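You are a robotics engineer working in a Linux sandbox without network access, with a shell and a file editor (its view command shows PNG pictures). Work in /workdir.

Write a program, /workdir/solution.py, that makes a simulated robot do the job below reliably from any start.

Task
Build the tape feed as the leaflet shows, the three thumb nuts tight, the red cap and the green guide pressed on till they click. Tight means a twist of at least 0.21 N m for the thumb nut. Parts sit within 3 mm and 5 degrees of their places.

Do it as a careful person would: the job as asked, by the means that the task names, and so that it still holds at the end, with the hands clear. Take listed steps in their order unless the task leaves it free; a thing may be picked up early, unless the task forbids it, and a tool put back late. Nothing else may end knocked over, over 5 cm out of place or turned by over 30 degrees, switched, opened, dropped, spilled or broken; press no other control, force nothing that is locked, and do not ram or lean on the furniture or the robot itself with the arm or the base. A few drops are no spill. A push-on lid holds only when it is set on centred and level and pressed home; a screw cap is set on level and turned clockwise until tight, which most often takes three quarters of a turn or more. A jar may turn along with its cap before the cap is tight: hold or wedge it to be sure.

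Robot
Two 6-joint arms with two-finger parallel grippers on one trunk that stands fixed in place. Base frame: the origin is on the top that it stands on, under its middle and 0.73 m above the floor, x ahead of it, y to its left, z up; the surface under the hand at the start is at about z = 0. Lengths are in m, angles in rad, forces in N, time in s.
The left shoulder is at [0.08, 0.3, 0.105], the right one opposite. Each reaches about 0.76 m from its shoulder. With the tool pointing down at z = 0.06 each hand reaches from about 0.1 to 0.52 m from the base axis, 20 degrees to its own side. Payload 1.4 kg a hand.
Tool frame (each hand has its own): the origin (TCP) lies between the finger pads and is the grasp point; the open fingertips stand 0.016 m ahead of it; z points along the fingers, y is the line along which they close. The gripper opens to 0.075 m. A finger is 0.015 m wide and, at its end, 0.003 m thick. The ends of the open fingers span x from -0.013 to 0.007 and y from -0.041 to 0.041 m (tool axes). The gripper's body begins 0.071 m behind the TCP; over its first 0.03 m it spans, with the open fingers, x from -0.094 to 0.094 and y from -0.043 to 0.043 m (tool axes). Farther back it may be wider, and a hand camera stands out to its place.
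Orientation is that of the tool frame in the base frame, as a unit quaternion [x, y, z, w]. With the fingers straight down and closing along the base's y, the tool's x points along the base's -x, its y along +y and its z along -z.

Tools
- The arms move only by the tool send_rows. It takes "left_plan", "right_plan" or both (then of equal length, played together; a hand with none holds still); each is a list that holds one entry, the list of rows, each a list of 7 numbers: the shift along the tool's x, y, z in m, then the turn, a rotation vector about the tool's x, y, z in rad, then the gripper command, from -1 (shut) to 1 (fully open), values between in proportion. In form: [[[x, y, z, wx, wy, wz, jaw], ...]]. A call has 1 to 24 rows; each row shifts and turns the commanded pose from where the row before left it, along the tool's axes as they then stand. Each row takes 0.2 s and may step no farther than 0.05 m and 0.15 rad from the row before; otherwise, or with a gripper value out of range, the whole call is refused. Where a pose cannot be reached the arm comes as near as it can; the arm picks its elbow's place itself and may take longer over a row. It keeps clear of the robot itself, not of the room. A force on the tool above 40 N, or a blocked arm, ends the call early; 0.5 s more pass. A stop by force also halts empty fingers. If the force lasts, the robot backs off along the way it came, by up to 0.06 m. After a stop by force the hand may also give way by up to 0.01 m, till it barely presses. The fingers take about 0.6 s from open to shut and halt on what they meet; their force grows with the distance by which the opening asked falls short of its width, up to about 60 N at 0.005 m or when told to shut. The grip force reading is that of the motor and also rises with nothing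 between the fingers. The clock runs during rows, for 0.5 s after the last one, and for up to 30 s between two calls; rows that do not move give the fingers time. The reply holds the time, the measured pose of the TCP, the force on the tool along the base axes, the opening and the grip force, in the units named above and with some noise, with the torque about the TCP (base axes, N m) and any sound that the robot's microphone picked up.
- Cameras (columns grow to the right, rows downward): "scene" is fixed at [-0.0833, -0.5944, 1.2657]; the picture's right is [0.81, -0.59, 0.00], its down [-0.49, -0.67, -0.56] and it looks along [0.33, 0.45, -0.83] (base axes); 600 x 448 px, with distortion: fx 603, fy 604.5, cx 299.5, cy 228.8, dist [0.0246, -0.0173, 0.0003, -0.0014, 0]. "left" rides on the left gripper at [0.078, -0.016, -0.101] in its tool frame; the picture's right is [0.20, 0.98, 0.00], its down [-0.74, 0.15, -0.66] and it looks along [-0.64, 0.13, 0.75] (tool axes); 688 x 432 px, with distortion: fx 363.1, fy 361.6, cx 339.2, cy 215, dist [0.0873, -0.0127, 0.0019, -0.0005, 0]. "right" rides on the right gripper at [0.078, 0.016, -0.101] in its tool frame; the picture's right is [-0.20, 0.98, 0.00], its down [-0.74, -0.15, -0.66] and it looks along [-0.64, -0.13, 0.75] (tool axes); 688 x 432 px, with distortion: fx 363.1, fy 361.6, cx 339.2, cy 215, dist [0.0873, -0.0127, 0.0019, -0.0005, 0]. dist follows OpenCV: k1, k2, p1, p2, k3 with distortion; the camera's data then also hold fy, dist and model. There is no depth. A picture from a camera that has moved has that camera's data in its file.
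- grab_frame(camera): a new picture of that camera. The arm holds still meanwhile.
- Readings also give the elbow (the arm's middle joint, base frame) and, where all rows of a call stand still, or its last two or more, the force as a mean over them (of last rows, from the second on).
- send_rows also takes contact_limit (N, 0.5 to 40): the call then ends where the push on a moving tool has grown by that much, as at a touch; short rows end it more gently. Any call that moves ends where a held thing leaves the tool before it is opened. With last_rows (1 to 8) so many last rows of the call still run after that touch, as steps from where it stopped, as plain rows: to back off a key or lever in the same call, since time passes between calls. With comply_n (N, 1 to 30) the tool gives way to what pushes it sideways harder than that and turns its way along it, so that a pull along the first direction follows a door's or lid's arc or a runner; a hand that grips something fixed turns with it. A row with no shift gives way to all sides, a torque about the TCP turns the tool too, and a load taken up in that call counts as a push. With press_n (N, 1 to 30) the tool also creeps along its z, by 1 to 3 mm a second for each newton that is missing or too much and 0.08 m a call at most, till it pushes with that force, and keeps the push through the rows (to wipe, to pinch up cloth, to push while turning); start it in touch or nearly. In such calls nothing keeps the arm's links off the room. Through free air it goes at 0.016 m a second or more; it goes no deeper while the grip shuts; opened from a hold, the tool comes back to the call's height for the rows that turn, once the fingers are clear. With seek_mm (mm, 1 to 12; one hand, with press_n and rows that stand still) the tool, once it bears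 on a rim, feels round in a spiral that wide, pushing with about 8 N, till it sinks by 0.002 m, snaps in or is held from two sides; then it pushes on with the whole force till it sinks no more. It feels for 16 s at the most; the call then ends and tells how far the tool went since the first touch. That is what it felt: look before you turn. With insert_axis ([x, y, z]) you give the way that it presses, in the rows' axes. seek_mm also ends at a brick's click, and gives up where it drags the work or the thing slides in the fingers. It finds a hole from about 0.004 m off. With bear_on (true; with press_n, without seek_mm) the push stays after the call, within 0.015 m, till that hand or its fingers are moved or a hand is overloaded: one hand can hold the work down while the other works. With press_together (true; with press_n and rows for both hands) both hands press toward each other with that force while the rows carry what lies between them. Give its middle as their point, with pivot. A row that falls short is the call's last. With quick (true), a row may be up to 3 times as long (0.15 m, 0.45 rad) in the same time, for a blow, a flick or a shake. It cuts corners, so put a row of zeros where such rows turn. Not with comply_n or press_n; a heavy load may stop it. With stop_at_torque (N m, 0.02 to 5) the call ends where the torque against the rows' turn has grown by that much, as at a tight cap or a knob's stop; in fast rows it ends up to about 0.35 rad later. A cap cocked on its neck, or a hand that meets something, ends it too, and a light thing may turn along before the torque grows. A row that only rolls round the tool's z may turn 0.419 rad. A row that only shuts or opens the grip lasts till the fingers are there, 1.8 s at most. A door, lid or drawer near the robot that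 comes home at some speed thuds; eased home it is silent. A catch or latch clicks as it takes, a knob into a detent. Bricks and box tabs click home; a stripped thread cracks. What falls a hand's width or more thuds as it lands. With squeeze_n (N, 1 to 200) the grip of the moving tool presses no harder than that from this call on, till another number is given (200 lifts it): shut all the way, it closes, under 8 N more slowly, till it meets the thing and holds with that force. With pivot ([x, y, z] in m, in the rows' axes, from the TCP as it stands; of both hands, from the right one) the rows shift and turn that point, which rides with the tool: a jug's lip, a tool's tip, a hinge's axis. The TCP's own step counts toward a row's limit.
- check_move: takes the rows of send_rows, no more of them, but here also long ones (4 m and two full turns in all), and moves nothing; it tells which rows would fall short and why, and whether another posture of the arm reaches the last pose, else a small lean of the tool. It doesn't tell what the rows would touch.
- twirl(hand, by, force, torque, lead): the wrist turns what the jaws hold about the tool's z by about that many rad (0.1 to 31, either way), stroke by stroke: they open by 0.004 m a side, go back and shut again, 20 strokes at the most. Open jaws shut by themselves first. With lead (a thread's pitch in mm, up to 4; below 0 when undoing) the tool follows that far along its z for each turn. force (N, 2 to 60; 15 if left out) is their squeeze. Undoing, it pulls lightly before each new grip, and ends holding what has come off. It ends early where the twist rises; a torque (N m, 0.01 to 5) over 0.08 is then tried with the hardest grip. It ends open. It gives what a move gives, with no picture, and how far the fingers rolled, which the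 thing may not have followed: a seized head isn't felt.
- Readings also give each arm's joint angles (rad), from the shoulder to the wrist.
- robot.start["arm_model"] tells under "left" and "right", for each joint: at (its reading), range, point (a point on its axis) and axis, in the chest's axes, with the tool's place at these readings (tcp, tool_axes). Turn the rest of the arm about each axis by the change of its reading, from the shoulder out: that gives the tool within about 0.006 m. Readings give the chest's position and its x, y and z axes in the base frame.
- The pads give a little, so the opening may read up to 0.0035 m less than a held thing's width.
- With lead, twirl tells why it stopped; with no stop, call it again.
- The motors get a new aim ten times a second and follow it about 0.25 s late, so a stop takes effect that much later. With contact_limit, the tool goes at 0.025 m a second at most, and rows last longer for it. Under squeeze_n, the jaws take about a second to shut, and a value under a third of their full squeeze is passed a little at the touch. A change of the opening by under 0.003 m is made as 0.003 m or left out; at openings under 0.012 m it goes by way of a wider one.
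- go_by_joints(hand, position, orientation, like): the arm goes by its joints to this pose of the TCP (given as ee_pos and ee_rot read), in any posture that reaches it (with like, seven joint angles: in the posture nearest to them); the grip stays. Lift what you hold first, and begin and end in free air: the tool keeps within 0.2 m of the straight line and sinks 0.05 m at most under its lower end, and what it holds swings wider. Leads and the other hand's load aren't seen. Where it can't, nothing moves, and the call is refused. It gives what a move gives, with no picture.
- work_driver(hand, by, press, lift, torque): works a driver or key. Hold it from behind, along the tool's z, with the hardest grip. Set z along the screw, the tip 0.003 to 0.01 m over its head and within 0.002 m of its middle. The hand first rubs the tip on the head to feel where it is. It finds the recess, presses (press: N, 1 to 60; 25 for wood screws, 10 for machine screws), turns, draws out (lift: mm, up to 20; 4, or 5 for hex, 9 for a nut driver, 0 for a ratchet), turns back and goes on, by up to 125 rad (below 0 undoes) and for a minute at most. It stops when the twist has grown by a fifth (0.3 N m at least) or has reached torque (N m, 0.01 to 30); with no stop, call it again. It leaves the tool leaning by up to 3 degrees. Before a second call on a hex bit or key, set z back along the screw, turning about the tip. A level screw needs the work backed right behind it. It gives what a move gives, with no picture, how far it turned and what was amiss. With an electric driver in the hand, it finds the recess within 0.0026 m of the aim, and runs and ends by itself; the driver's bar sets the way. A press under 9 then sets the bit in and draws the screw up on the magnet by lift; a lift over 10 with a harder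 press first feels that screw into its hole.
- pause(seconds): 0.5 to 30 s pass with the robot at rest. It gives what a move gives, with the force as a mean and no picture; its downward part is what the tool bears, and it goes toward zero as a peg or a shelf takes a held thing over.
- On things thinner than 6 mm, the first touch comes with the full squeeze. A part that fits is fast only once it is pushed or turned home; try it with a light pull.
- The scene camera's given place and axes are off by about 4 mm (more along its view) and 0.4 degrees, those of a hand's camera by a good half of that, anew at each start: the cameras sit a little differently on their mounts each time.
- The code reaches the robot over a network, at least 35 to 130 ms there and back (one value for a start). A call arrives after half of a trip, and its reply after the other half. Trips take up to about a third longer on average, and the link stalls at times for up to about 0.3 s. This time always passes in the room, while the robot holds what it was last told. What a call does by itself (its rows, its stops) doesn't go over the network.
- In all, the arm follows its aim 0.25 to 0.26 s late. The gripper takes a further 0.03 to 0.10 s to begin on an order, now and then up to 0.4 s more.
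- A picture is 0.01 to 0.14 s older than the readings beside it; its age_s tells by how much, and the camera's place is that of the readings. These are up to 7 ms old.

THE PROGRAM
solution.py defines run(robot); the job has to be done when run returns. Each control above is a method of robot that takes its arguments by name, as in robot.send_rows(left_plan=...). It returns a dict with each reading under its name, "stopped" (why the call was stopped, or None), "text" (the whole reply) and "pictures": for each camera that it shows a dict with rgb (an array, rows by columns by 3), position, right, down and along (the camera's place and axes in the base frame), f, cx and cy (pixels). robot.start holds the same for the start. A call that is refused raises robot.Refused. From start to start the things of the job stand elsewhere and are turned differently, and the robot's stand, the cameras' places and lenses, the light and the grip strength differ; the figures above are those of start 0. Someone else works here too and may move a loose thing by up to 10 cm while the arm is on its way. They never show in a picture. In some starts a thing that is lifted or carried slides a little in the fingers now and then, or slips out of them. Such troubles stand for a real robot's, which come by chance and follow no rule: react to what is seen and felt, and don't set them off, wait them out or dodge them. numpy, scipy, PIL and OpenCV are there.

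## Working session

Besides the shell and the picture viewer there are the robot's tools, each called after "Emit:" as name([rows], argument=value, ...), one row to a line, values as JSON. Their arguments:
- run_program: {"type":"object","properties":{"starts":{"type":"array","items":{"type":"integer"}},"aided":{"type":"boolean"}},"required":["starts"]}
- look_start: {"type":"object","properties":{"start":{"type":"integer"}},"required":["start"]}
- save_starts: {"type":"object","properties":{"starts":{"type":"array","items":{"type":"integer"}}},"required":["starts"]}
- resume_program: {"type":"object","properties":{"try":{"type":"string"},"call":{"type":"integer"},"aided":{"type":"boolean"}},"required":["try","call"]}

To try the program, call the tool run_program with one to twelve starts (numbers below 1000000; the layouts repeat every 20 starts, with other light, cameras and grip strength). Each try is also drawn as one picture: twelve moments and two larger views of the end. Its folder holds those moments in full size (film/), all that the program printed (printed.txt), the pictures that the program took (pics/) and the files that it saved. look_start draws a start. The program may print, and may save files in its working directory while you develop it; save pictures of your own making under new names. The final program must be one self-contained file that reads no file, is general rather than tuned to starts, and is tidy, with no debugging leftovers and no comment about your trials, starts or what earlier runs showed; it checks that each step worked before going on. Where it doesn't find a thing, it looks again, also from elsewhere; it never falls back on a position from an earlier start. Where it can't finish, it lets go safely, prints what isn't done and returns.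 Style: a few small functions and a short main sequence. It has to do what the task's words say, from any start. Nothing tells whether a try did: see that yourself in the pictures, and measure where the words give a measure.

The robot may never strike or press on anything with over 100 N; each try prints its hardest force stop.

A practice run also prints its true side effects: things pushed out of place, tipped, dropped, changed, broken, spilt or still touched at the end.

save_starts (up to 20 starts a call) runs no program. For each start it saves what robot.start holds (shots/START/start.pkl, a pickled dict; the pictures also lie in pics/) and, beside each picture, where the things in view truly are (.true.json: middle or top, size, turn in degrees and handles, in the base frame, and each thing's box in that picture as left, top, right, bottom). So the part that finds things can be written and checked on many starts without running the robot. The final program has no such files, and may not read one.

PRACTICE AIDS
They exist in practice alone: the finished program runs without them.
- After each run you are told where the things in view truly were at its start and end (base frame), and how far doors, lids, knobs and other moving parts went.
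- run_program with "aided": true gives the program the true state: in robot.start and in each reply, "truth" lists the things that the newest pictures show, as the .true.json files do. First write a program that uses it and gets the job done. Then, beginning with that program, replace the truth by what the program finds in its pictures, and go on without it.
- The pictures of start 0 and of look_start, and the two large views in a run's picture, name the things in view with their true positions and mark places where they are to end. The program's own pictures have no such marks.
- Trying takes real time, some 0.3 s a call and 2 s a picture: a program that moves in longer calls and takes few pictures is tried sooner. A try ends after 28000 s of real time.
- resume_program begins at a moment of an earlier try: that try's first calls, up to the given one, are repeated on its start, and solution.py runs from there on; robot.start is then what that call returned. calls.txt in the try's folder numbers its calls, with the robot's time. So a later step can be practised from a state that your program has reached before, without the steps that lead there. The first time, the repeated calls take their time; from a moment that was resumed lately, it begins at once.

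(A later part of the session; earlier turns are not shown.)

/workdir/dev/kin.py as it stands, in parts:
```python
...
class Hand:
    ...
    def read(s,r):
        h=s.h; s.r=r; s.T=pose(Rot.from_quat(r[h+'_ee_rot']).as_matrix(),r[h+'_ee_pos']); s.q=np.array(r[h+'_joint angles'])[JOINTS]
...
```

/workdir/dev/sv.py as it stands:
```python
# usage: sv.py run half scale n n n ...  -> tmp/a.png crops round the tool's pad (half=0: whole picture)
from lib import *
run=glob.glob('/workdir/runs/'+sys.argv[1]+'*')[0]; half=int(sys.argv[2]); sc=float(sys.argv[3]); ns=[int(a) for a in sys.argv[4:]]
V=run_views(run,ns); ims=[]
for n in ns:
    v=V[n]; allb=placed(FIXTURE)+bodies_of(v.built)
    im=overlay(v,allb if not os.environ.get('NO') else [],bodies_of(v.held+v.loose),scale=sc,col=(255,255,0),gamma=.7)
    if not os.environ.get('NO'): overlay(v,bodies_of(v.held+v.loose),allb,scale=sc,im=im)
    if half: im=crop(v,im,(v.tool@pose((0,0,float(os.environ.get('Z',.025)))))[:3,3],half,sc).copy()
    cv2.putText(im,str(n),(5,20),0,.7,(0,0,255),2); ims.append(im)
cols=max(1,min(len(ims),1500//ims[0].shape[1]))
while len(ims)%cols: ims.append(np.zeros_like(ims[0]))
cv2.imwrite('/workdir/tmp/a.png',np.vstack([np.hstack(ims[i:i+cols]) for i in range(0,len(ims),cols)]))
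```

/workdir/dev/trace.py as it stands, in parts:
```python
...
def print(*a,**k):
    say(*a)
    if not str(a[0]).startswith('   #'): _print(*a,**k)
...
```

Emit:
run_program(starts=[404,405,406,407,409,410,411,415,417,420,421,422], aided=true)

```text
start 404: the program ran to its end; ended at 1272 s after 582 calls; force stops 0; side effects: none; picture: runs/037_start404/film.png
truly, at the start (base frame, m): brake ring middle [0.494, 0.272, 0.014], turned 44.0 degrees; reel platter middle [0.32, 0.415, 0.019], turned -90.0 degrees; small tape reel middle [0.417, 0.605, 0.019], turned 51.0 degrees; reel cover middle [0.491, 0.446, 0.024], turned 60.0 degrees; brass spacer middle [0.509, 0.139, 0.014], turned -20.0 degrees; guide roller middle [0.336, -0.315, 0.022], turned -13.0 degrees; brass spacer middle [0.433, 0.322, 0.014], turned 136.0 degrees; rubber roller middle [0.233, -0.059, 0.017], turned 137.0 degrees; brass spacer middle [0.434, 0.101, 0.014], turned 28.0 degrees; guide roller middle [0.273, -0.166, 0.022], turned 18.0 degrees; pillar sleeve middle [0.334, -0.086, 0.028], turned -62.0 degrees; pillar sleeve middle [0.495, -0.17, 0.034], turned -90.0 degrees; roller bridge middle [0.42, -0.17, 0.029], turned -90.0 degrees; thumb nut middle [0.504, 0.034, 0.016], turned -30.0 degrees; thumb nut middle [0.468, 0.185, 0.016], turned -136.0 degrees; thumb nut middle [0.265, 0.602, 0.016], turned -156.0 degrees
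truly, at the end (base frame, m): reel platter middle [0.335, 0.253, 0.04], turned -119.0 degrees; small tape reel middle [0.335, 0.253, 0.043], turned 3.0 degrees; reel cover middle [0.335, 0.253, 0.055], turned 26.0 degrees; guide roller middle [0.346, 0.062, 0.045], turned 137.0 degrees; rubber roller middle [0.324, 0.098, 0.045], turned -177.0 degrees; brass spacer middle [0.324, 0.098, 0.026], turned 178.0 degrees; pillar sleeve middle [0.335, 0.167, 0.04], turned -30.0 degrees; pillar sleeve middle [0.335, 0.027, 0.04], turned -62.0 degrees; roller bridge middle [0.335, 0.096, 0.063], turned -90.0 degrees; thumb nut middle [0.335, 0.027, 0.074], turned -43.0 degrees; thumb nut middle [0.335, 0.167, 0.074], turned -178.0 degrees; thumb nut middle [0.335, 0.253, 0.077], turned 95.0 degrees; oil cap middle [0.324, 0.097, 0.075], turned -137.0 degrees; tape guide middle [0.335, -0.007, 0.041], turned -90.0 degrees
Setback: the spacer does not lie as expected.
Setback: the green guide is not home.
The tape feed is built.

start 405: the program ran to its end; ended at 1399 s after 604 calls; force stops 0; side effects: none; picture: runs/037_start405/film.png
truly, at the start (base frame, m): brake ring middle [0.434, 0.206, 0.014], turned -164.0 degrees; reel platter middle [0.27, 0.365, 0.019], turned -90.0 degrees; small tape reel middle [0.386, 0.526, 0.019], turned 172.0 degrees; reel cover middle [0.415, 0.365, 0.024], turned -90.0 degrees; brass spacer middle [0.384, 0.157, 0.014], turned -55.0 degrees; brass spacer middle [0.441, 0.117, 0.014], turned -5.0 degrees; rubber roller middle [0.22, -0.163, 0.022], turned 128.0 degrees; brass spacer middle [0.403, 0.286, 0.014], turned -156.0 degrees; guide roller middle [0.211, -0.106, 0.022], turned -96.0 degrees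; pillar sleeve middle [0.303, -0.181, 0.028], turned -91.0 degrees; pillar sleeve middle [0.44, -0.137, 0.034], turned -20.0 degrees; roller bridge middle [0.37, -0.22, 0.029], turned -90.0 degrees; thumb nut middle [0.445, -0.01, 0.016], turned 29.0 degrees; thumb nut middle [0.389, -0.093, 0.016], turned -57.0 degrees; oil cap middle [0.449, -0.373, 0.017], turned 115.0 degrees; tape guide middle [0.222, -0.342, 0.018], turned 33.0 degrees
truly, at the end (base frame, m): reel platter middle [0.285, 0.203, 0.04], turned -122.0 degrees; small tape reel middle [0.285, 0.202, 0.043], turned 107.0 degrees; reel cover middle [0.286, 0.203, 0.055], turned -77.0 degrees; rubber roller middle [0.274, 0.047, 0.045], turned 115.0 degrees; pillar sleeve middle [0.285, 0.117, 0.04], turned -59.0 degrees; pillar sleeve middle [0.285, -0.024, 0.04], turned -20.0 degrees; roller bridge middle [0.286, 0.048, 0.063], turned -90.0 degrees; thumb nut middle [0.285, 0.117, 0.074], turned -163.0 degrees; thumb nut middle [0.285, -0.023, 0.074], turned 125.0 degrees; thumb nut middle [0.285, 0.203, 0.077], turned -173.0 degrees; oil cap middle [0.274, 0.047, 0.075], turned 99.0 degrees; tape guide middle [0.285, -0.057, 0.041], turned -90.0 degrees
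The tape feed is built.

start 406: the program ran to its end; ended at 1231 s after 550 calls; force stops 0; side effects: none; picture: runs/037_start406/film.png
truly, at the start (base frame, m): brake ring middle [0.465, 0.309, 0.014], turned 170.0 degrees; reel platter middle [0.32, 0.415, 0.019], turned -90.0 degrees; small tape reel middle [0.443, 0.561, 0.019], turned 30.0 degrees; reel cover middle [0.465, 0.415, 0.024], turned -90.0 degrees; brass spacer middle [0.492, 0.182, 0.014], turned 65.0 degrees; guide roller middle [0.416, -0.298, 0.022], turned -84.0 degrees; brass spacer middle [0.443, 0.154, 0.014], turned 180.0 degrees; rubber roller middle [0.335, -0.095, 0.022], turned -90.0 degrees; brass spacer middle [0.467, 0.069, 0.014], turned -90.0 degrees; guide roller middle [0.277, -0.085, 0.022], turned -125.0 degrees; pillar sleeve middle [0.485, -0.179, 0.034], turned 59.0 degrees; pillar sleeve middle [0.374, -0.156, 0.028], turned 57.0 degrees; roller bridge middle [0.42, -0.17, 0.029], turned -90.0 degrees; thumb nut middle [0.483, 0.135, 0.016], turned -1.0 degrees; thumb nut middle [0.385, -0.067, 0.016], turned 150.0 degrees; thumb nut middle [0.244, 0.555, 0.012], turned 120.0 degrees
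truly, at the end (base frame, m): reel platter middle [0.335, 0.253, 0.04], turned -104.0 degrees; small tape reel middle [0.335, 0.253, 0.043], turned -18.0 degrees; reel cover middle [0.335, 0.253, 0.055], turned -76.0 degrees; brass spacer middle [0.324, 0.097, 0.026], turned 63.0 degrees; guide roller middle [0.346, 0.062, 0.045], turned 20.0 degrees; rubber roller middle [0.324, 0.097, 0.045], turned -105.0 degrees; pillar sleeve middle [0.335, 0.167, 0.04], turned 155.0 degrees; pillar sleeve middle [0.335, 0.027, 0.04], turned 39.0 degrees; roller bridge middle [0.334, 0.097, 0.063], turned -90.0 degrees; thumb nut middle [0.335, 0.253, 0.077], turned -59.0 degrees; thumb nut middle [0.335, 0.027, 0.074], turned -13.0 degrees; thumb nut middle [0.335, 0.167, 0.074], turned 179.0 degrees; oil cap middle [0.324, 0.097, 0.075], turned 108.0 degrees; tape guide middle [0.335, -0.007, 0.041], turned -90.0 degrees
The tape feed is built.

start 407: the program ran to its end; ended at 1278 s after 567 calls; force stops 0; side effects: none; picture: runs/037_start407/film.png
truly, at the start (base frame, m): brake ring middle [0.504, 0.275, 0.014], turned 178.0 degrees; reel platter middle [0.334, 0.401, 0.019], turned 89.0 degrees; small tape reel middle [0.32, 0.625, 0.017], turned -10.0 degrees; reel cover middle [0.465, 0.415, 0.024], turned -90.0 degrees; brass spacer middle [0.498, 0.054, 0.014], turned -131.0 degrees; guide roller middle [0.304, -0.227, 0.022], turned -11.0 degrees; brass spacer middle [0.434, 0.207, 0.014], turned 0.0 degrees; rubber roller middle [0.262, -0.162, 0.022], turned -180.0 degrees; brass spacer middle [0.446, 0.173, 0.014], turned -162.0 degrees; guide roller middle [0.256, -0.097, 0.022], turned 52.0 degrees; pillar sleeve middle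 [0.235, 0.054, 0.019], turned 157.0 degrees; roller bridge middle [0.42, -0.17, 0.029], turned -90.0 degrees; thumb nut middle [0.441, -0.011, 0.016], turned 79.0 degrees; thumb nut middle [0.508, 0.131, 0.016], turned 176.0 degrees; thumb nut middle [0.336, 0.526, 0.016], turned 117.0 degrees; oil cap middle [0.205, -0.315, 0.008], turned 99.0 degrees
truly, at the end (base frame, m): reel platter middle [0.336, 0.253, 0.04], turned 59.0 degrees; small tape reel middle [0.335, 0.253, 0.043], turned -174.0 degrees; reel cover middle [0.336, 0.253, 0.055], turned -120.0 degrees; guide roller middle [0.346, 0.062, 0.045], turned 3.0 degrees; rubber roller middle [0.324, 0.098, 0.045], turned -150.0 degrees; pillar sleeve middle [0.335, 0.168, 0.04], turned -158.0 degrees; pillar sleeve middle [0.335, 0.027, 0.04], turned 141.0 degrees; roller bridge middle [0.335, 0.098, 0.063], turned -90.0 degrees; thumb nut middle [0.335, 0.027, 0.074], turned 34.0 degrees; thumb nut middle [0.335, 0.167, 0.074], turned 129.0 degrees; thumb nut middle [0.335, 0.253, 0.077], turned -146.0 degrees; oil cap middle [0.324, 0.097, 0.075], turned 178.0 degrees; tape guide middle [0.335, -0.007, 0.041], turned -90.0 degrees
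Setback: the spacer does not lie as expected.
Setback: the bridge is not home.
The tape feed is built.

start 409: the program ran to its end; ended at 1344 s after 590 calls; force stops 0; side effects: none; picture: runs/037_start409/film.png
truly, at the start (base frame, m): brake ring middle [0.415, 0.225, 0.014], turned -90.0 degrees; reel platter middle [0.27, 0.365, 0.019], turned -90.0 degrees; small tape reel middle [0.401, 0.501, 0.019], turned -98.0 degrees; reel cover middle [0.415, 0.365, 0.024], turned -90.0 degrees; brass spacer middle [0.433, 0.069, 0.014], turned 26.0 degrees; guide roller middle [0.171, -0.332, 0.014], turned 81.0 degrees; brass spacer middle [0.384, 0.075, 0.014], turned -127.0 degrees; rubber roller middle [0.285, -0.145, 0.022], turned -90.0 degrees; brass spacer middle [0.425, 0.02, 0.014], turned -146.0 degrees; guide roller middle [0.285, -0.215, 0.022], turned -90.0 degrees; pillar sleeve middle [0.456, -0.13, 0.034], turned -174.0 degrees; pillar sleeve middle [0.235, -0.143, 0.028], turned -114.0 degrees; roller bridge middle [0.37, -0.22, 0.029], turned -90.0 degrees; thumb nut middle [0.43, -0.026, 0.016], turned -177.0 degrees; thumb nut middle [0.399, -0.113, 0.016], turned 99.0 degrees; thumb nut middle [0.189, 0.538, 0.009], turned 146.0 degrees
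truly, at the end (base frame, m): reel platter middle [0.284, 0.203, 0.04], turned -176.0 degrees; small tape reel middle [0.285, 0.203, 0.043], turned -169.0 degrees; reel cover middle [0.284, 0.203, 0.055], turned -135.0 degrees; brass spacer middle [0.295, 0.082, 0.026], turned -65.0 degrees; rubber roller middle [0.273, 0.047, 0.045], turned -45.0 degrees; guide roller middle [0.296, 0.082, 0.045], turned -120.0 degrees; pillar sleeve middle [0.284, -0.023, 0.04], turned -83.0 degrees; pillar sleeve middle [0.285, 0.117, 0.04], turned -119.0 degrees; roller bridge middle [0.284, 0.046, 0.063], turned -90.0 degrees; thumb nut middle [0.285, 0.117, 0.074], turned -162.0 degrees; thumb nut middle [0.285, -0.023, 0.074], turned 134.0 degrees; thumb nut middle [0.285, 0.203, 0.077], turned -2.0 degrees
Setback: stopped in row 4 (left hand): the held thing left the tool; the commanded pose is now the measured one.
Setback: the brake ring is not in the fingers.
The tape feed is built.

start 410: the program ran to its end; ended at 1451 s after 625 calls; force stops 0; side effects: none; picture: runs/037_start410/film.png
truly, at the start (base frame, m): brake ring middle [0.493, 0.321, 0.014], turned -158.0 degrees; reel platter middle [0.301, 0.424, 0.019], turned 11.0 degrees; small tape reel middle [0.448, 0.625, 0.017], turned -105.0 degrees; reel cover middle [0.502, 0.442, 0.024], turned 57.0 degrees; brass spacer middle [0.441, 0.103, 0.014], turned -47.0 degrees; guide roller middle [0.331, -0.339, 0.018], turned 88.0 degrees; brass spacer middle [0.505, 0.174, 0.014], turned 5.0 degrees; rubber roller middle [0.239, -0.148, 0.018], turned -111.0 degrees; brass spacer middle [0.494, 0.109, 0.014], turned -89.0 degrees; guide roller middle [0.335, -0.165, 0.022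], turned -90.0 degrees; pillar sleeve middle [0.325, -0.127, 0.028], turned 101.0 degrees; pillar sleeve middle [0.288, -0.141, 0.028], turned -81.0 degrees; roller bridge middle [0.42, -0.17, 0.029], turned -90.0 degrees; thumb nut middle [0.441, 0.021, 0.016], turned 85.0 degrees; thumb nut middle [0.497, -0.038, 0.016], turned -38.0 degrees; thumb nut middle [0.28, 0.622, 0.012], turned 88.0 degrees
truly, at the end (base frame, m): reel platter middle [0.334, 0.253, 0.04], turned -3.0 degrees; small tape reel middle [0.334, 0.254, 0.043], turned 92.0 degrees; reel cover middle [0.335, 0.253, 0.055], turned 26.0 degrees; guide roller middle [0.347, 0.062, 0.045], turned 120.0 degrees; rubber roller middle [0.324, 0.098, 0.045], turned -22.0 degrees; pillar sleeve middle [0.335, 0.167, 0.04], turned 131.0 degrees; pillar sleeve middle [0.335, 0.028, 0.04], turned -22.0 degrees; roller bridge middle [0.334, 0.097, 0.063], turned -90.0 degrees; thumb nut middle [0.335, 0.253, 0.077], turned 53.0 degrees; thumb nut middle [0.335, 0.167, 0.074], turned 22.0 degrees; thumb nut middle [0.335, 0.027, 0.074], turned -18.0 degrees; oil cap middle [0.324, 0.097, 0.075], turned 147.0 degrees; tape guide middle [0.335, -0.007, 0.041], turned -90.0 degrees
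Setback: stopped in row 4 (right hand): the held thing left the tool; the commanded pose is now the measured one.
Setback: the guide roller is not in the fingers.
Setback: the green guide is not home.
The tape feed is built.

start 411: the program ran to its end; ended at 1342 s after 586 calls; force stops 0; side effects: none; picture: runs/037_start411/film.png
truly, at the start (base frame, m): brake ring middle [0.432, 0.258, 0.014], turned -89.0 degrees; reel platter middle [0.248, 0.405, 0.018], turned 77.0 degrees; small tape reel middle [0.409, 0.598, 0.019], turned -139.0 degrees; reel cover middle [0.465, 0.415, 0.024], turned -90.0 degrees; brass spacer middle [0.434, 0.098, 0.014], turned 73.0 degrees; guide roller middle [0.405, -0.309, 0.022], turned 5.0 degrees; brass spacer middle [0.504, 0.201, 0.014], turned 68.0 degrees; rubber roller middle [0.348, -0.077, 0.022], turned -37.0 degrees; brass spacer middle [0.401, -0.057, 0.014], turned 141.0 degrees; guide roller middle [0.279, -0.081, 0.022], turned 145.0 degrees; pillar sleeve middle [0.485, -0.091, 0.034], turned -136.0 degrees; pillar sleeve middle [0.28, -0.186, 0.028], turned 50.0 degrees; roller bridge middle [0.42, -0.17, 0.029], turned -90.0 degrees; thumb nut middle [0.445, 0.031, 0.016], turned -172.0 degrees; thumb nut middle [0.497, 0.006, 0.016], turned -13.0 degrees; oil cap middle [0.284, -0.278, 0.017], turned -83.0 degrees
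truly, at the end (base frame, m): reel platter middle [0.335, 0.254, 0.04], turned 1.0 degrees; small tape reel middle [0.334, 0.253, 0.043], turned 160.0 degrees; reel cover middle [0.335, 0.253, 0.055], turned -74.0 degrees; guide roller middle [0.346, 0.062, 0.045], turned 126.0 degrees; brass spacer middle [0.324, 0.098, 0.026], turned 110.0 degrees; rubber roller middle [0.324, 0.098, 0.045], turned -54.0 degrees; brass spacer middle [0.346, 0.062, 0.026], turned 110.0 degrees; pillar sleeve middle [0.335, 0.027, 0.04], turned -110.0 degrees; pillar sleeve middle [0.335, 0.168, 0.04], turned 83.0 degrees; roller bridge middle [0.334, 0.097, 0.063], turned -90.0 degrees; thumb nut middle [0.335, 0.167, 0.074], turned 4.0 degrees; thumb nut middle [0.335, 0.027, 0.074], turned 48.0 degrees; thumb nut middle [0.335, 0.253, 0.077], turned 146.0 degrees; oil cap middle [0.324, 0.097, 0.075], turned -97.0 degrees; tape guide middle [0.335, -0.007, 0.041], turned -90.0 degrees; tape feed base middle [0.335, 0.145, 0.044], turned -90.0 degrees
The tape feed is built.

start 415: the program ran to its end; ended at 1285 s after 558 calls; force stops 0; side effects: none; picture: runs/037_start415/film.png
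truly, at the start (base frame, m): brake ring middle [0.465, 0.275, 0.014], turned -90.0 degrees; reel platter middle [0.253, 0.44, 0.019], turned 114.0 degrees; small tape reel middle [0.453, 0.555, 0.019], turned -176.0 degrees; reel cover middle [0.465, 0.415, 0.024], turned -90.0 degrees; brass spacer middle [0.444, 0.147, 0.014], turned -85.0 degrees; guide roller middle [0.458, -0.309, 0.022], turned -121.0 degrees; brass spacer middle [0.49, 0.143, 0.014], turned 86.0 degrees; rubber roller middle [0.26, -0.121, 0.022], turned -134.0 degrees; brass spacer middle [0.466, 0.228, 0.014], turned -70.0 degrees; guide roller middle [0.335, -0.165, 0.022], turned -90.0 degrees; pillar sleeve middle [0.353, -0.103, 0.028], turned -162.0 degrees; pillar sleeve middle [0.219, -0.169, 0.007], turned -84.0 degrees; roller bridge middle [0.42, -0.17, 0.029], turned -90.0 degrees; thumb nut middle [0.445, 0.052, 0.016], turned 103.0 degrees; thumb nut middle [0.507, 0.182, 0.016], turned -11.0 degrees; thumb nut middle [0.372, 0.645, 0.007], turned -60.0 degrees
truly, at the end (base frame, m): reel platter middle [0.335, 0.253, 0.04], turned 55.0 degrees; small tape reel middle [0.335, 0.252, 0.043], turned 129.0 degrees; reel cover middle [0.335, 0.252, 0.055], turned -120.0 degrees; guide roller middle [0.346, 0.132, 0.045], turned -45.0 degrees; brass spacer middle [0.324, 0.097, 0.026], turned 79.0 degrees; rubber roller middle [0.325, 0.097, 0.045], turned -120.0 degrees; brass spacer middle [0.346, 0.132, 0.026], turned -39.0 degrees; guide roller middle [0.346, 0.062, 0.045], turned -150.0 degrees; pillar sleeve middle [0.335, 0.167, 0.04], turned -132.0 degrees; roller bridge middle [0.335, 0.096, 0.063], turned -90.0 degrees; thumb nut middle [0.335, 0.027, 0.074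], turned 62.0 degrees; thumb nut middle [0.335, 0.167, 0.074], turned 156.0 degrees; thumb nut middle [0.335, 0.253, 0.077], turned -176.0 degrees; oil cap middle [0.324, 0.097, 0.075], turned 83.0 degrees; tape guide middle [0.335, -0.007, 0.041], turned -90.0 degrees; tape feed base middle [0.335, 0.145, 0.044], turned -90.0 degrees
Setback: the spacer does not lie as expected.
Setback: the green guide is not home.
The tape feed is built.

start 417: the program ran to its end; ended at 1223 s after 545 calls; force stops 0; side effects: none; picture: runs/037_start417/film.png
truly, at the start (base frame, m): brake ring middle [0.46, 0.264, 0.014], turned -136.0 degrees; reel platter middle [0.264, 0.418, 0.019], turned -40.0 degrees; small tape reel middle [0.468, 0.51, 0.019], turned -97.0 degrees; reel cover middle [0.465, 0.365, 0.024], turned -90.0 degrees; brass spacer middle [0.452, 0.136, 0.014], turned -36.0 degrees; guide roller middle [0.361, -0.27, 0.022], turned 56.0 degrees; brass spacer middle [0.509, 0.135, 0.014], turned 14.0 degrees; rubber roller middle [0.289, -0.141, 0.022], turned -17.0 degrees; brass spacer middle [0.489, 0.022, 0.014], turned 5.0 degrees; guide roller middle [0.351, -0.182, 0.022], turned 99.0 degrees; pillar sleeve middle [0.477, -0.13, 0.034], turned -12.0 degrees; pillar sleeve middle [0.235, -0.133, 0.019], turned -22.0 degrees; roller bridge middle [0.42, -0.22, 0.029], turned -90.0 degrees; thumb nut middle [0.369, -0.125, 0.016], turned -179.0 degrees; thumb nut middle [0.436, 0.03, 0.016], turned 111.0 degrees; thumb nut middle [0.379, 0.509, 0.016], turned 131.0 degrees
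truly, at the end (base frame, m): reel platter middle [0.335, 0.203, 0.04], turned -68.0 degrees; small tape reel middle [0.335, 0.203, 0.043], turned -145.0 degrees; reel cover middle [0.335, 0.204, 0.055], turned -76.0 degrees; brass spacer middle [0.324, 0.047, 0.026], turned -16.0 degrees; rubber roller middle [0.325, 0.048, 0.045], turned -48.0 degrees; pillar sleeve middle [0.335, 0.117, 0.04], turned 16.0 degrees; pillar sleeve middle [0.335, -0.022, 0.04], turned 52.0 degrees; roller bridge middle [0.335, 0.048, 0.063], turned -91.0 degrees; thumb nut middle [0.335, -0.023, 0.074], turned -88.0 degrees; thumb nut middle [0.335, 0.117, 0.074], turned -83.0 degrees; thumb nut middle [0.335, 0.203, 0.077], turned 11.0 degrees; oil cap middle [0.324, 0.047, 0.075], turned 26.0 degrees; tape guide middle [0.335, -0.057, 0.041], turned -90.0 degrees
The tape feed is built.

start 420: the program ran to its end; ended at 1282 s after 560 calls; force stops 0; side effects: none; picture: runs/037_start420/film.png
truly, at the start (base frame, m): brake ring middle [0.475, 0.297, 0.014], turned -73.0 degrees; reel platter middle [0.32, 0.415, 0.019], turned -90.0 degrees; small tape reel middle [0.362, 0.579, 0.019], turned -178.0 degrees; reel cover middle [0.465, 0.415, 0.024], turned -90.0 degrees; brass spacer middle [0.446, -0.04, 0.014], turned 127.0 degrees; guide roller middle [0.481, -0.354, 0.014], turned -169.0 degrees; brass spacer middle [0.488, 0.249, 0.014], turned -165.0 degrees; rubber roller middle [0.363, -0.145, 0.022], turned 94.0 degrees; brass spacer middle [0.435, 0.115, 0.014], turned 95.0 degrees; guide roller middle [0.252, -0.081, 0.022], turned -139.0 degrees; pillar sleeve middle [0.224, -0.153, 0.007], turned -90.0 degrees; pillar sleeve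 middle [0.473, -0.116, 0.034], turned -153.0 degrees; roller bridge middle [0.42, -0.17, 0.029], turned -90.0 degrees; thumb nut middle [0.445, 0.055, 0.016], turned 163.0 degrees; thumb nut middle [0.496, 0.103, 0.016], turned 152.0 degrees; thumb nut middle [0.484, 0.515, 0.016], turned -12.0 degrees
truly, at the end (base frame, m): reel platter middle [0.334, 0.253, 0.04], turned -107.0 degrees; small tape reel middle [0.335, 0.252, 0.043], turned 151.0 degrees; reel cover middle [0.335, 0.253, 0.055], turned -149.0 degrees; guide roller middle [0.346, 0.063, 0.045], turned 56.0 degrees; rubber roller middle [0.324, 0.097, 0.045], turned 124.0 degrees; pillar sleeve middle [0.334, 0.027, 0.04], turned -128.0 degrees; pillar sleeve middle [0.335, 0.167, 0.04], turned -141.0 degrees; roller bridge middle [0.334, 0.097, 0.063], turned -90.0 degrees; thumb nut middle [0.335, 0.253, 0.077], turned 128.0 degrees; thumb nut middle [0.335, 0.167, 0.074], turned -30.0 degrees; thumb nut middle [0.335, 0.027, 0.074], turned -117.0 degrees; oil cap middle [0.324, 0.097, 0.075], turned 16.0 degrees; tape guide middle [0.335, -0.007, 0.041], turned -90.0 degrees
The tape feed is built.

start 421: the program ran to its end; ended at 1280 s after 559 calls; force stops 0; side effects: none; picture: runs/037_start421/film.png
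truly, at the start (base frame, m): brake ring middle [0.448, 0.3, 0.014], turned 87.0 degrees; reel platter middle [0.313, 0.409, 0.019], turned -166.0 degrees; small tape reel middle [0.375, 0.619, 0.018], turned 55.0 degrees; reel cover middle [0.465, 0.415, 0.024], turned -90.0 degrees; brass spacer middle [0.51, -0.04, 0.014], turned 155.0 degrees; brass spacer middle [0.487, 0.25, 0.014], turned -27.0 degrees; rubber roller middle [0.31, -0.082, 0.022], turned -19.0 degrees; brass spacer middle [0.462, -0.04, 0.014], turned 122.0 degrees; guide roller middle [0.269, -0.146, 0.022], turned 19.0 degrees; pillar sleeve middle [0.495, -0.11, 0.034], turned -90.0 degrees; pillar sleeve middle [0.495, -0.17, 0.034], turned -90.0 degrees; roller bridge middle [0.42, -0.17, 0.029], turned -90.0 degrees; thumb nut middle [0.465, 0.03, 0.016], turned -90.0 degrees; thumb nut middle [0.506, 0.168, 0.016], turned -9.0 degrees; thumb nut middle [0.523, 0.52, 0.016], turned -159.0 degrees; oil cap middle [0.57, -0.282, 0.008], turned 89.0 degrees
truly, at the end (base frame, m): reel platter middle [0.336, 0.253, 0.04], turned -166.0 degrees; small tape reel middle [0.334, 0.253, 0.043], turned 44.0 degrees; reel cover middle [0.335, 0.253, 0.055], turned -122.0 degrees; brass spacer middle [0.346, 0.062, 0.026], turned -159.0 degrees; guide roller middle [0.347, 0.062, 0.045], turned 54.0 degrees; rubber roller middle [0.325, 0.097, 0.045], turned 11.0 degrees; brass spacer middle [0.325, 0.098, 0.026], turned -89.0 degrees; guide roller middle [0.346, 0.132, 0.045], turned 109.0 degrees; pillar sleeve middle [0.335, 0.167, 0.04], turned -19.0 degrees; pillar sleeve middle [0.335, 0.027, 0.04], turned -109.0 degrees; roller bridge middle [0.335, 0.097, 0.063], turned -90.0 degrees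; thumb nut middle [0.335, 0.167, 0.074], turned -121.0 degrees; thumb nut middle [0.335, 0.253, 0.077], turned -63.0 degrees; thumb nut middle [0.335, 0.027, 0.074], turned 169.0 degrees; oil cap middle [0.324, 0.097, 0.075], turned 172.0 degrees; tape guide middle [0.335, -0.007, 0.041], turned -90.0 degrees
Setback: the red cap is not home.
The tape feed is built.

start 422: the program ran to its end; ended at 1175 s after 531 calls; force stops 0; side effects: none; picture: runs/037_start422/film.png
truly, at the start (base frame, m): brake ring middle [0.451, 0.261, 0.014], turned -147.0 degrees; reel platter middle [0.258, 0.384, 0.019], turned -96.0 degrees; small tape reel middle [0.434, 0.548, 0.019], turned 127.0 degrees; reel cover middle [0.435, 0.37, 0.024], turned 149.0 degrees; brass spacer middle [0.475, 0.098, 0.014], turned 171.0 degrees; guide roller middle [0.301, -0.32, 0.022], turned -114.0 degrees; brass spacer middle [0.512, 0.051, 0.014], turned -16.0 degrees; rubber roller middle [0.323, -0.13, 0.022], turned -15.0 degrees; brass spacer middle [0.502, 0.172, 0.014], turned 61.0 degrees; guide roller middle [0.259, -0.13, 0.022], turned -17.0 degrees; pillar sleeve middle [0.369, -0.166, 0.028], turned 53.0 degrees; roller bridge middle [0.42, -0.22, 0.029], turned -90.0 degrees; thumb nut middle [0.443, -0.013, 0.016], turned -144.0 degrees; thumb nut middle [0.439, -0.11, 0.016], turned 142.0 degrees; oil cap middle [0.371, -0.305, 0.017], turned -9.0 degrees; tape guide middle [0.237, -0.327, 0.013], turned -176.0 degrees
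truly, at the end (base frame, m): reel platter middle [0.335, 0.203, 0.04], turned -126.0 degrees; small tape reel middle [0.335, 0.203, 0.043], turned 109.0 degrees; reel cover middle [0.335, 0.203, 0.055], turned 150.0 degrees; rubber roller middle [0.324, 0.047, 0.045], turned -46.0 degrees; pillar sleeve middle [0.335, -0.022, 0.04], turned -152.0 degrees; pillar sleeve middle [0.335, 0.118, 0.04], turned 38.0 degrees; roller bridge middle [0.335, 0.047, 0.063], turned -90.0 degrees; thumb nut middle [0.335, 0.117, 0.074], turned 34.0 degrees; thumb nut middle [0.335, -0.023, 0.074], turned 174.0 degrees; thumb nut middle [0.335, 0.203, 0.077], turned -56.0 degrees; oil cap middle [0.324, 0.047, 0.075], turned 157.0 degrees; tape guide middle [0.335, -0.057, 0.041], turned -89.0 degrees
The tape feed is built.
```

View /workdir/runs/037_start409/film.png

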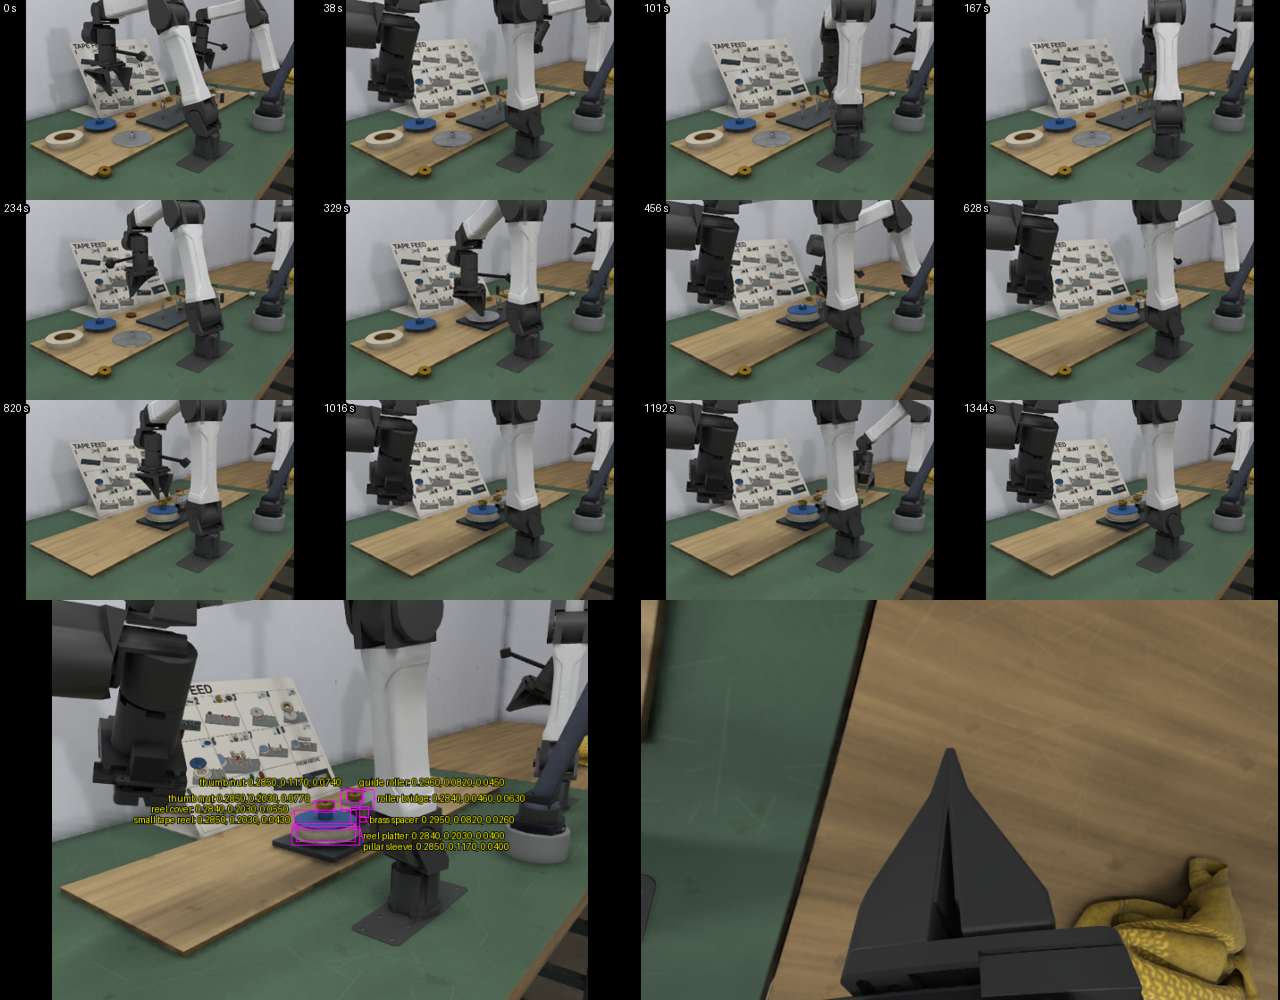

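```bash
cd /workdir; tail -32 runs/037_start409/log.txt | cut -c1-190; for r in 404 410 415 407 421; do echo == $r; grep -B22 -A16 "is not home" runs/037_start$r/log.txt | grep -v -E "align|settle" | cut -c1-190; done
```

```text
  #545 align [ 0.1 -0.1  0.1 -0.1 -0.1 -0. ] sup 0.64 len 1622
     in hand [ 1.2  0.1 -0.4] [-0.1  0.4  0.3] sup 0.59 true?
   #546 send_rows {'heard': 'snap'}
  #547 press (28,) {} None [ 0.  -0.1 -2.7] F [0.2, 1.9, 1.1]
  #550 align [ 0.2  0.1  0.2 -0.1  1.5 -0.1] sup 0.63 len 1919
  #550 seat [-0.3  0.1  0.6] lean 0.3 sup 0.79 true?
#551 t1236 wall1634 red cap cost 8.5 right at [ 223. -302.] yaw -48 lean 45 lift 1.8 op 32 sl 0.76 | at [ -10. -220.] yaw -0 lean 0 lift 0.0 op 23 sl 0.47 SPARE 
  #555 align [ 0.  -0.5 -0.2  1.7  0.6  0.4] sup 1.00 len 128
  close: moved [ 0.9 -1.6 -0.1] score 0.92 lift 2.0 op 32 true?
     settle x1 [-0.7  0.3  1.8] bias [ 0.3  4.1 -3.3  1.8 -0.7 -0.2]
  #558 gripped: w 14.9 hold-nominal [-0.  -0.9  1.2]
  #562 align [-0.3  0.4  0.1  0.1  0.8  0. ] sup 0.52 len 1740
     in hand [-0.2  0.1  0.2] [-0.  -0.1  0. ] sup 0.97 true?
     settle x1 [ 0.9 -0.7  0.4] bias [-1.9  0.   0.8 -0.4 -0.5 -0.9]
  #564 lower to 0.0 [-0.  -0.4  0.7] F [1.4, -0.3, 0.4] w 14.9
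#566 t1292 wall1666 red cap cost 2.3 right at [ -10. -220.] yaw -0 lean 52 lift 2.2 op 32 sl 0.38 | at [-11. -48.] yaw 165 lean 38 lift 0.0 op 23 sl 0.37  
  #569 align [ 0.1  0.5 -0.1  0.  -0.2 -0.4] sup 0.54 len 2505
  close: moved [-1.2 -0.7  0.5] score 0.95 lift 1.7 op 32 true?
     settle x1 [ 0.4 -0.   0.7] bias [-0.3 -1.4  3.2 -3.4  0.8  2.2]
  #572 gripped: w 14.8 hold-nominal [ 0.  -1.8  0.4]
  #577 align [-0.2  0.  -0.3  0.5  0.1 -0.6] sup 0.68 len 4372
     in hand [-0.3  0.1 -0.5] [ 0.  -0.1  0.1] sup 0.99 true?
     settle x2 [ 0.5 -0.5  0.8] bias [-2.   5.  -0.4 -0.1 -0.8 -0.6]
  #580 lower to 1.8 [ 0.8 -0.2  2.1] F [0.1, -1.1, 0.4] w 14.6
  #581 align [ 0.4 -0.3 -0.1  0.4 -0.2  0.1] sup 0.64 len 4161
     in hand [-0.2  0.1 -0.5] [0.  1.6 0.1] sup 0.99 true?
   #582 send_rows {'heard': 'snap'}
  #583 press (28,) {} None [-0.9 -1.7 -2.5] F [1.8, -1.2, -0.5]
  #586 align [ 0.7  0.2  0.3 -0.6 -0.1  0.6] sup 0.59 len 4259
  #586 seat [ 0.3 -0.5  1.9] lean 0.7 sup 0.68 true?
The tape feed is built.
cpu 170 wall 1714
== 404
  #503 lower to 0.4 [ 1.  -0.4  1.4] F [-1.7, -1.0, 1.3] w 25.1
#505 t1111 wall1458 green guide cost 2.5 right at [ -50. -280.] yaw -70 lean 38 lift 0.0 op 42 sl 0.58 | at [   0. -152.] yaw 90 lean 52 lift 0.0 op 33 sl 0.77  
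  close: moved [-0.9  0.6  0. ] score 0.74 lift 0.0 op 42 true?
  #512 gripped: w 24.8 hold-nominal [-0.  -0.7 -0.5]
     in hand [ 1.8 -0.   0.9] [-0.1  2.3 -0. ] sup 0.60 true?
  #521 SPIRAL False [1.4 3.3 0. ]
     in hand [ 1.8 -0.   1. ] [-0.   2.6  0. ] sup 0.60 true?
  #529 SPIRAL True [-0.6 -0.6 -4.6]
     in hand [ 2.  -0.1  0.9] [0.4 2.6 0.7] sup 0.56 true?
  #532 press (28,) {} None [ 1.  -1.2 -4.9] F [-1.6, -1.6, 1.6]
  #535 seat [0.1 0.  1.8] lean 0.2 sup 0.71 true?
Setback: the green guide is not home.
#536 t1179 wall1545 red cap cost 0.8 right at [ -14. -370.] yaw -15 lean 22 lift 0.1 op 32 sl 0.78 | at [-11. -48.] yaw 45 lean 23 lift 0.4 op 23 sl 0.44  
  close: moved [0.1 2.1 0.3] score 0.99 lift 0.0 op 32 true?
  #549 gripped: w 14.9 hold-nominal [-0.8  0.2 -0.2]
     in hand [-0.9  0.1 -0.3] [-0.  0.  0.] sup 0.76 true?
  #556 lower to 1.8 [ 0.  -0.2  0.9] F [0.1, 0.3, 0.7] w 14.9
     in hand [-0.8  0.  -0.3] [-0.1  0.   0. ] sup 0.61 true?
   #558 send_rows {'heard': 'snap'}
  #559 press (28,) {} None [-0.8 -1.7 -1.8] F [-1.4, -3.0, -3.1]
== 410
  #553 gripped: w 24.8 hold-nominal [ 0.  -0.5 -0.4]
     in hand [ 0.9 -0.2  0.3] [ 0.8 -0.2  1.3] sup 0.63 true?
  #563 SPIRAL False [1.6 3.2 0.9]
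     in hand [ 2.3  0.  -0.2] [1.3 6.8 1.7] sup 0.60 true?
  #572 SPIRAL False [-1.  -1.8 -1.9]
     in hand [ 1.9 -0.   0.3] [0.6 6.9 1.6] sup 0.62 true?
  #580 SPIRAL True [ 0.2 -2.3 -7.8]
     in hand [ 1.9 -0.1  0.3] [1.2 6.4 1.8] sup 0.61 true?
  #583 press (28,) {} None [ 0.6 -1.  -1.7] F [-0.8, -0.5, 3.7]
  #586 seat [ 0.5 -0.2  1.9] lean 0.7 sup 0.74 true?
Setback: the green guide is not home.
#587 t1369 wall1749 red cap cost 0.6 right at [ -71. -391.] yaw 108 lean 15 lift 0.0 op 32 sl 0.42 | at [-11. -48.] yaw 75 lean 15 lift 0.0 op 23 sl 0.31  
  close: moved [-0.1 -0.7  0.1] score 0.98 lift 0.0 op 32 true?
  #593 gripped: w 14.8 hold-nominal [-0.1  0.2  0.9]
     in hand [-1.   0.1 -0.3] [-0.  -0.1  0. ] sup 0.75 true?
  #600 lower to 1.8 [0.6 0.  5.9] F [1.4, 1.6, 2.4] w 14.8
   #601 send_rows {'heard': 'snap'}
  #601 SPIRAL True [ 1.4 -1.1 -6.8]
     in hand [-0.9  0.1 -0.4] [-0. -0.  0.] sup 0.71 true?
  #605 seat [ 0.7 -0.5  0.7] lean 2.6 sup 0.94 true?
#606 t1406 wall1787 green guide cost 0.6 left at [   0. -152.] yaw -90 lean 7 lift 0.0 op 42 sl 0.32 | at [   0. -152.] yaw -90 lean 8 lift 0.0 op 42 sl 0.35  MOUNTED
== 415
  #453 lower to 3.0 [ 0.2 -1.7  5.7] F [0.6, 0.1, 1.5] w 27.9
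  #454 SPIRAL True [ 0.3  0.7 -2.7]
  #457 thread True
  #483 tight True [0.03, -0.02, 0.06, 0.03, 0.03, -0.02, 0.06, 0.01, -0.01, 0.01, -0.03, 0.03, 0.04, -0.02, 0.0, 0.05, 0.41]
  #486 seat [ 0.2 -0.2 -0.1] lean 2.2 sup 0.87 est-true [ 0.2 -0.2 -0.1] tilt 2/0
#487 t1132 wall1564 green guide cost 2.4 right at [ -49. -430.] yaw -115 lean 38 lift 0.0 op 42 sl 0.49 | at [   0. -152.] yaw 90 lean 52 lift 0.0 op 33 sl 0.78  
  close: moved [-0.6  1.2 -0.2] score 0.81 lift 0.0 op 42 true?
  #497 gripped: w 24.8 hold-nominal [-0.  -0.6 -0.4]
     in hand [-0.6 -0.  -0.5] [-0.   6.   0.1] sup 0.53 true?
  #506 SPIRAL True [ 0.9 -1.5 -7.6]
     in hand [-1.2 -0.2 -0.7] [1.3 0.  0.7] sup 0.57 true?
  #509 press (28,) {} None [ 0.2 -0.8 -1.3] F [-0.2, -0.3, 2.0]
  #512 seat [-0.3 -0.   1.9] lean 0.1 sup 0.78 true?
Setback: the green guide is not home.
#513 t1192 wall1641 red cap cost 0.6 right at [  41. -445.] yaw -15 lean 15 lift 0.0 op 32 sl 0.81 | at [-11. -48.] yaw 60 lean 15 lift 0.0 op 23 sl 0.31  
  close: moved [-1.1 -0.3 -0.3] score 0.96 lift 0.0 op 32 true?
  #525 gripped: w 14.6 hold-nominal [ 0.6 -0.2 -0.6]
     in hand [-1.3  0.  -0.2] [-0.  -0.2  0. ] sup 0.92 true?
  #532 lower to 1.8 [ 0.6 -0.6  2.3] F [-2.4, -4.8, -2.2] w 14.6
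     in hand [-2.1 -0.   1.1] [0.1 0.7 0. ] sup 0.60 true?
   #534 send_rows {'heard': 'snap'}
  #535 press (28,) {} None [-1.2 -0.8 -3.1] F [-1.6, -4.6, -1.6]
== 407
  #291 seat [0.1 0.  0.4] lean 0.2 sup 0.82 est-true [0.1 0.  0.4] tilt 0/0
#292 t591 wall720 bridge cost 0.7 right at [  84. -315.] yaw 90 lean 23 lift 0.0 op 60 sl 0.48 | at [  0. -48.] yaw 90 lean 23 lift 0.0 op 51 sl 0.39  
  close: moved [ 0.3 -0.4  0.8] score 0.83 lift 0.0 op 60 est-true [-0.3 -0.7  0.6] tilt 0/0
  #298 gripped: w 43.6 hold-nominal [ 0.   0.6 -0.6]
     in hand [-1.4  0.   0.2] [-0.3  0.4  0.1] sup 0.85 est-true [0.5 0.  1.1] tilt 1/1
  #306 lower to 11.0 [-0.  -0.4 -1.4] F [3.2, 2.1, -1.0] w 43.6
     in hand [-1.5  0.   0.2] [-0.3  0.3  0.1] sup 0.82 est-true [-0.3  0.2  1.3] tilt 1/0
  #308 lower to 0.0 [-0.5  1.6  5. ] F [1.7, 2.2, 1.8] w 43.6
  #313 seat [0.7 0.3 3.7] lean 2.0 sup 0.89 est-true [-0.3 -0.7  0.7] tilt 2/2
  #314 PEER [  0. -48.  63.] 10
  #317 seat [ 1.  -0.1  3.2] lean 2.1 sup 0.85 est-true [-0.  -1.1  0.2] tilt 2/2
  #317 PEER [  0. -48.  63.] 30
  #320 seat [ 0.9 -0.   3.3] lean 2.1 sup 0.90 est-true [-0.1 -1.   0.3] tilt 2/2
Setback: the bridge is not home.
#320 t644 wall792 bridge cost 0.9 left at [  1. -48.] yaw -90 lean 5 lift 0.0 op 60 sl 0.31 | at [  0. -48.] yaw -90 lean 8 lift 0.0 op 60 sl 0.36  MOUNTED
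  close: moved [0. 0. 0.] score 0.90 lift 0.0 op 60 est-true [-0.1 -1.   0.3] tilt 2/2
  #330 gripped: w 43.6 hold-nominal [ 0.  -1.3 -0.5]
  #331 lower to 0.0 [-0.1 -0.   2.2] F [-0.4, 1.7, -0.6] w 43.6
  #334 seat [-0.1  0.1  0.7] lean 0.3 sup 0.93 est-true [-0.1  0.1  0.7] tilt 0/0
#335 t680 wall821 thumb nut cost 0.3 left at [  1. 382.] yaw -60 lean 0 lift 0.0 op 45 sl 0.43 | at [  0. 108.] yaw -105 lean 0 lift 0.0 op 36 sl 0.29  
  close: moved [ 0.  -0.8  0. ] score 0.91 lift 0.0 op 45 est-true [-0.3  0.4  0.1] tilt 0/0
  #342 gripped: w 27.7 hold-nominal [-0.1  0.1  0.3]
     in hand [-0.6 -0.1 -0.9] [ 0.1 -0.1 -0. ] sup 0.71 est-true [-0.1 -0.6  0.8] tilt 0/0
== 421
  #512 SPIRAL True [ 1.6 -1.7 -6.5]
     in hand [ 0.9 -0.2  0. ] [ 1.3 -0.2  2. ] sup 0.57 true?
   #514 send_rows {'heard': 'snap'}
  #515 press (28,) {} None [-1.5 -0.1 -3.4] F [-2.6, 0.5, 1.4]
  #518 seat [ 0.3 -0.2  0.5] lean 0.7 sup 0.77 true?
#519 t1195 wall1565 red cap cost 2.4 right at [ 235. -429.] yaw -2 lean 45 lift 2.1 op 32 sl 1.24 | at [-11. -48.] yaw 165 lean 45 lift 0.3 op 23 sl 0.36  
  close: moved [-0.2 -0.1  0.4] score 0.89 lift 1.7 op 32 est-true [ 0.1 -2.4  0.4] tilt 90/90
  #525 gripped: w 14.9 hold-nominal [-0.  -4.   0.8]
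     in hand [-1.2 -0.1 -1.5] [ 0.1 -0.1 -0. ] sup 0.73 est-true [0.2 0.3 1.3] tilt 1/1
  #533 lower to 1.8 [-0.   0.1  0.3] F [-1.1, -2.7, 0.3] w 14.9
     in hand [-1.2 -0.  -1.5] [ 0.   0.2 -0. ] sup 0.70 est-true [0.2 0.3 0. ] tilt 0/0
  #536 press (28,) {} None [-0.2 -1.5 -0.6] F [-0.1, -0.5, 1.3]
  #539 seat [ 0.1 -0.2  2. ] lean 0.3 sup 0.62 est-true [ 0.1 -0.2  0. ] tilt 0/0
Setback: the red cap is not home.
#540 t1236 wall1623 red cap cost 0.4 left at [-11. -48.] yaw 0 lean 7 lift 0.0 op 32 sl 0.38 | at [-11. -48.] yaw -0 lean 8 lift 0.0 op 32 sl 0.39  MOUNTED
  close: moved [0. 0. 0.] score 0.62 lift 0.0 op 32 est-true [ 0.1 -0.2  0. ] tilt 0/0
  #550 gripped: w 14.9 hold-nominal [ 1.7  0.  -1.6]
   #551 send_rows {'heard': 'snap'}
  #552 press (28,) {} None [-1.   0.  -1.9] F [-0.7, -0.1, 1.3]
  #555 seat [-0.  -0.1  0.9] lean 1.6 sup 1.00 est-true [-0.  -0.1  0.9] tilt 2/0
The tape feed is built.
cpu 133 wall 1664
```

```bash
cd /workdir; python3 - <<'EOF'
import glob,re
for f in sorted(glob.glob('runs/03[0-7]_*/log.txt')):
    L=open(f).read().split('\n'); cur=None
    for l in L:
        m=re.match(r'#\d+ t\d+ wall\d+ (.*?) cost .*\| .* lean (\d+)',l)
        if m: cur=m.group(1); ln=m.group(2); heard=''
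        if 'heard' in l and cur: heard+=l.split("'heard': ")[1][:14]
        if cur=='red cap' and re.match(r'  #\d+ seat \[',l):
            z=float(l.split('[')[1].split(']')[0].split()[2])
            if z>1.2 and 'snap' in heard: print(f[5:18],'lean',ln,heard,l)
EOF
cd dev; export OMP_NUM_THREADS=1; Z=0.02 python3 sv.py 037_start409 70 5 581 586
```

```text
032_start179/ lean 23 'snap'}'pop'}'snap'}'pop'}   #574 seat [0.1 0.  2.2] lean 0.8 sup 1.00 est-true [0.1 0.  0.2] tilt 1/0
033_start187/ lean 60 'snap'}'pop'}   #565 seat [-0.   0.2  2.6] lean 0.6 sup 1.00 true?
033_start187/ lean 60 'snap'}'pop'}   #568 seat [ 0.2 -0.   2.3] lean 0.2 sup 1.00 true?
033_start198/ lean 52 'snap'}   #566 seat [ 0.1 -0.   1.4] lean 0.8 sup 0.65 true?
034_start201/ lean 8 'snap'}   #564 seat [0.1 0.1 1.5] lean 0.6 sup 1.00 est-true [0.1 0.1 1.5] tilt 1/0
034_start207/ lean 7 'snap'}   #598 seat [0.2 0.  1.7] lean 1.3 sup 0.96 true?
034_start209/ lean 38 'snap'}   #560 seat [ 0.2 -0.2  1.6] lean 0.8 sup 0.69 true?
037_start409/ lean 38 'snap'}   #586 seat [ 0.3 -0.5  1.9] lean 0.7 sup 0.68 true?
```

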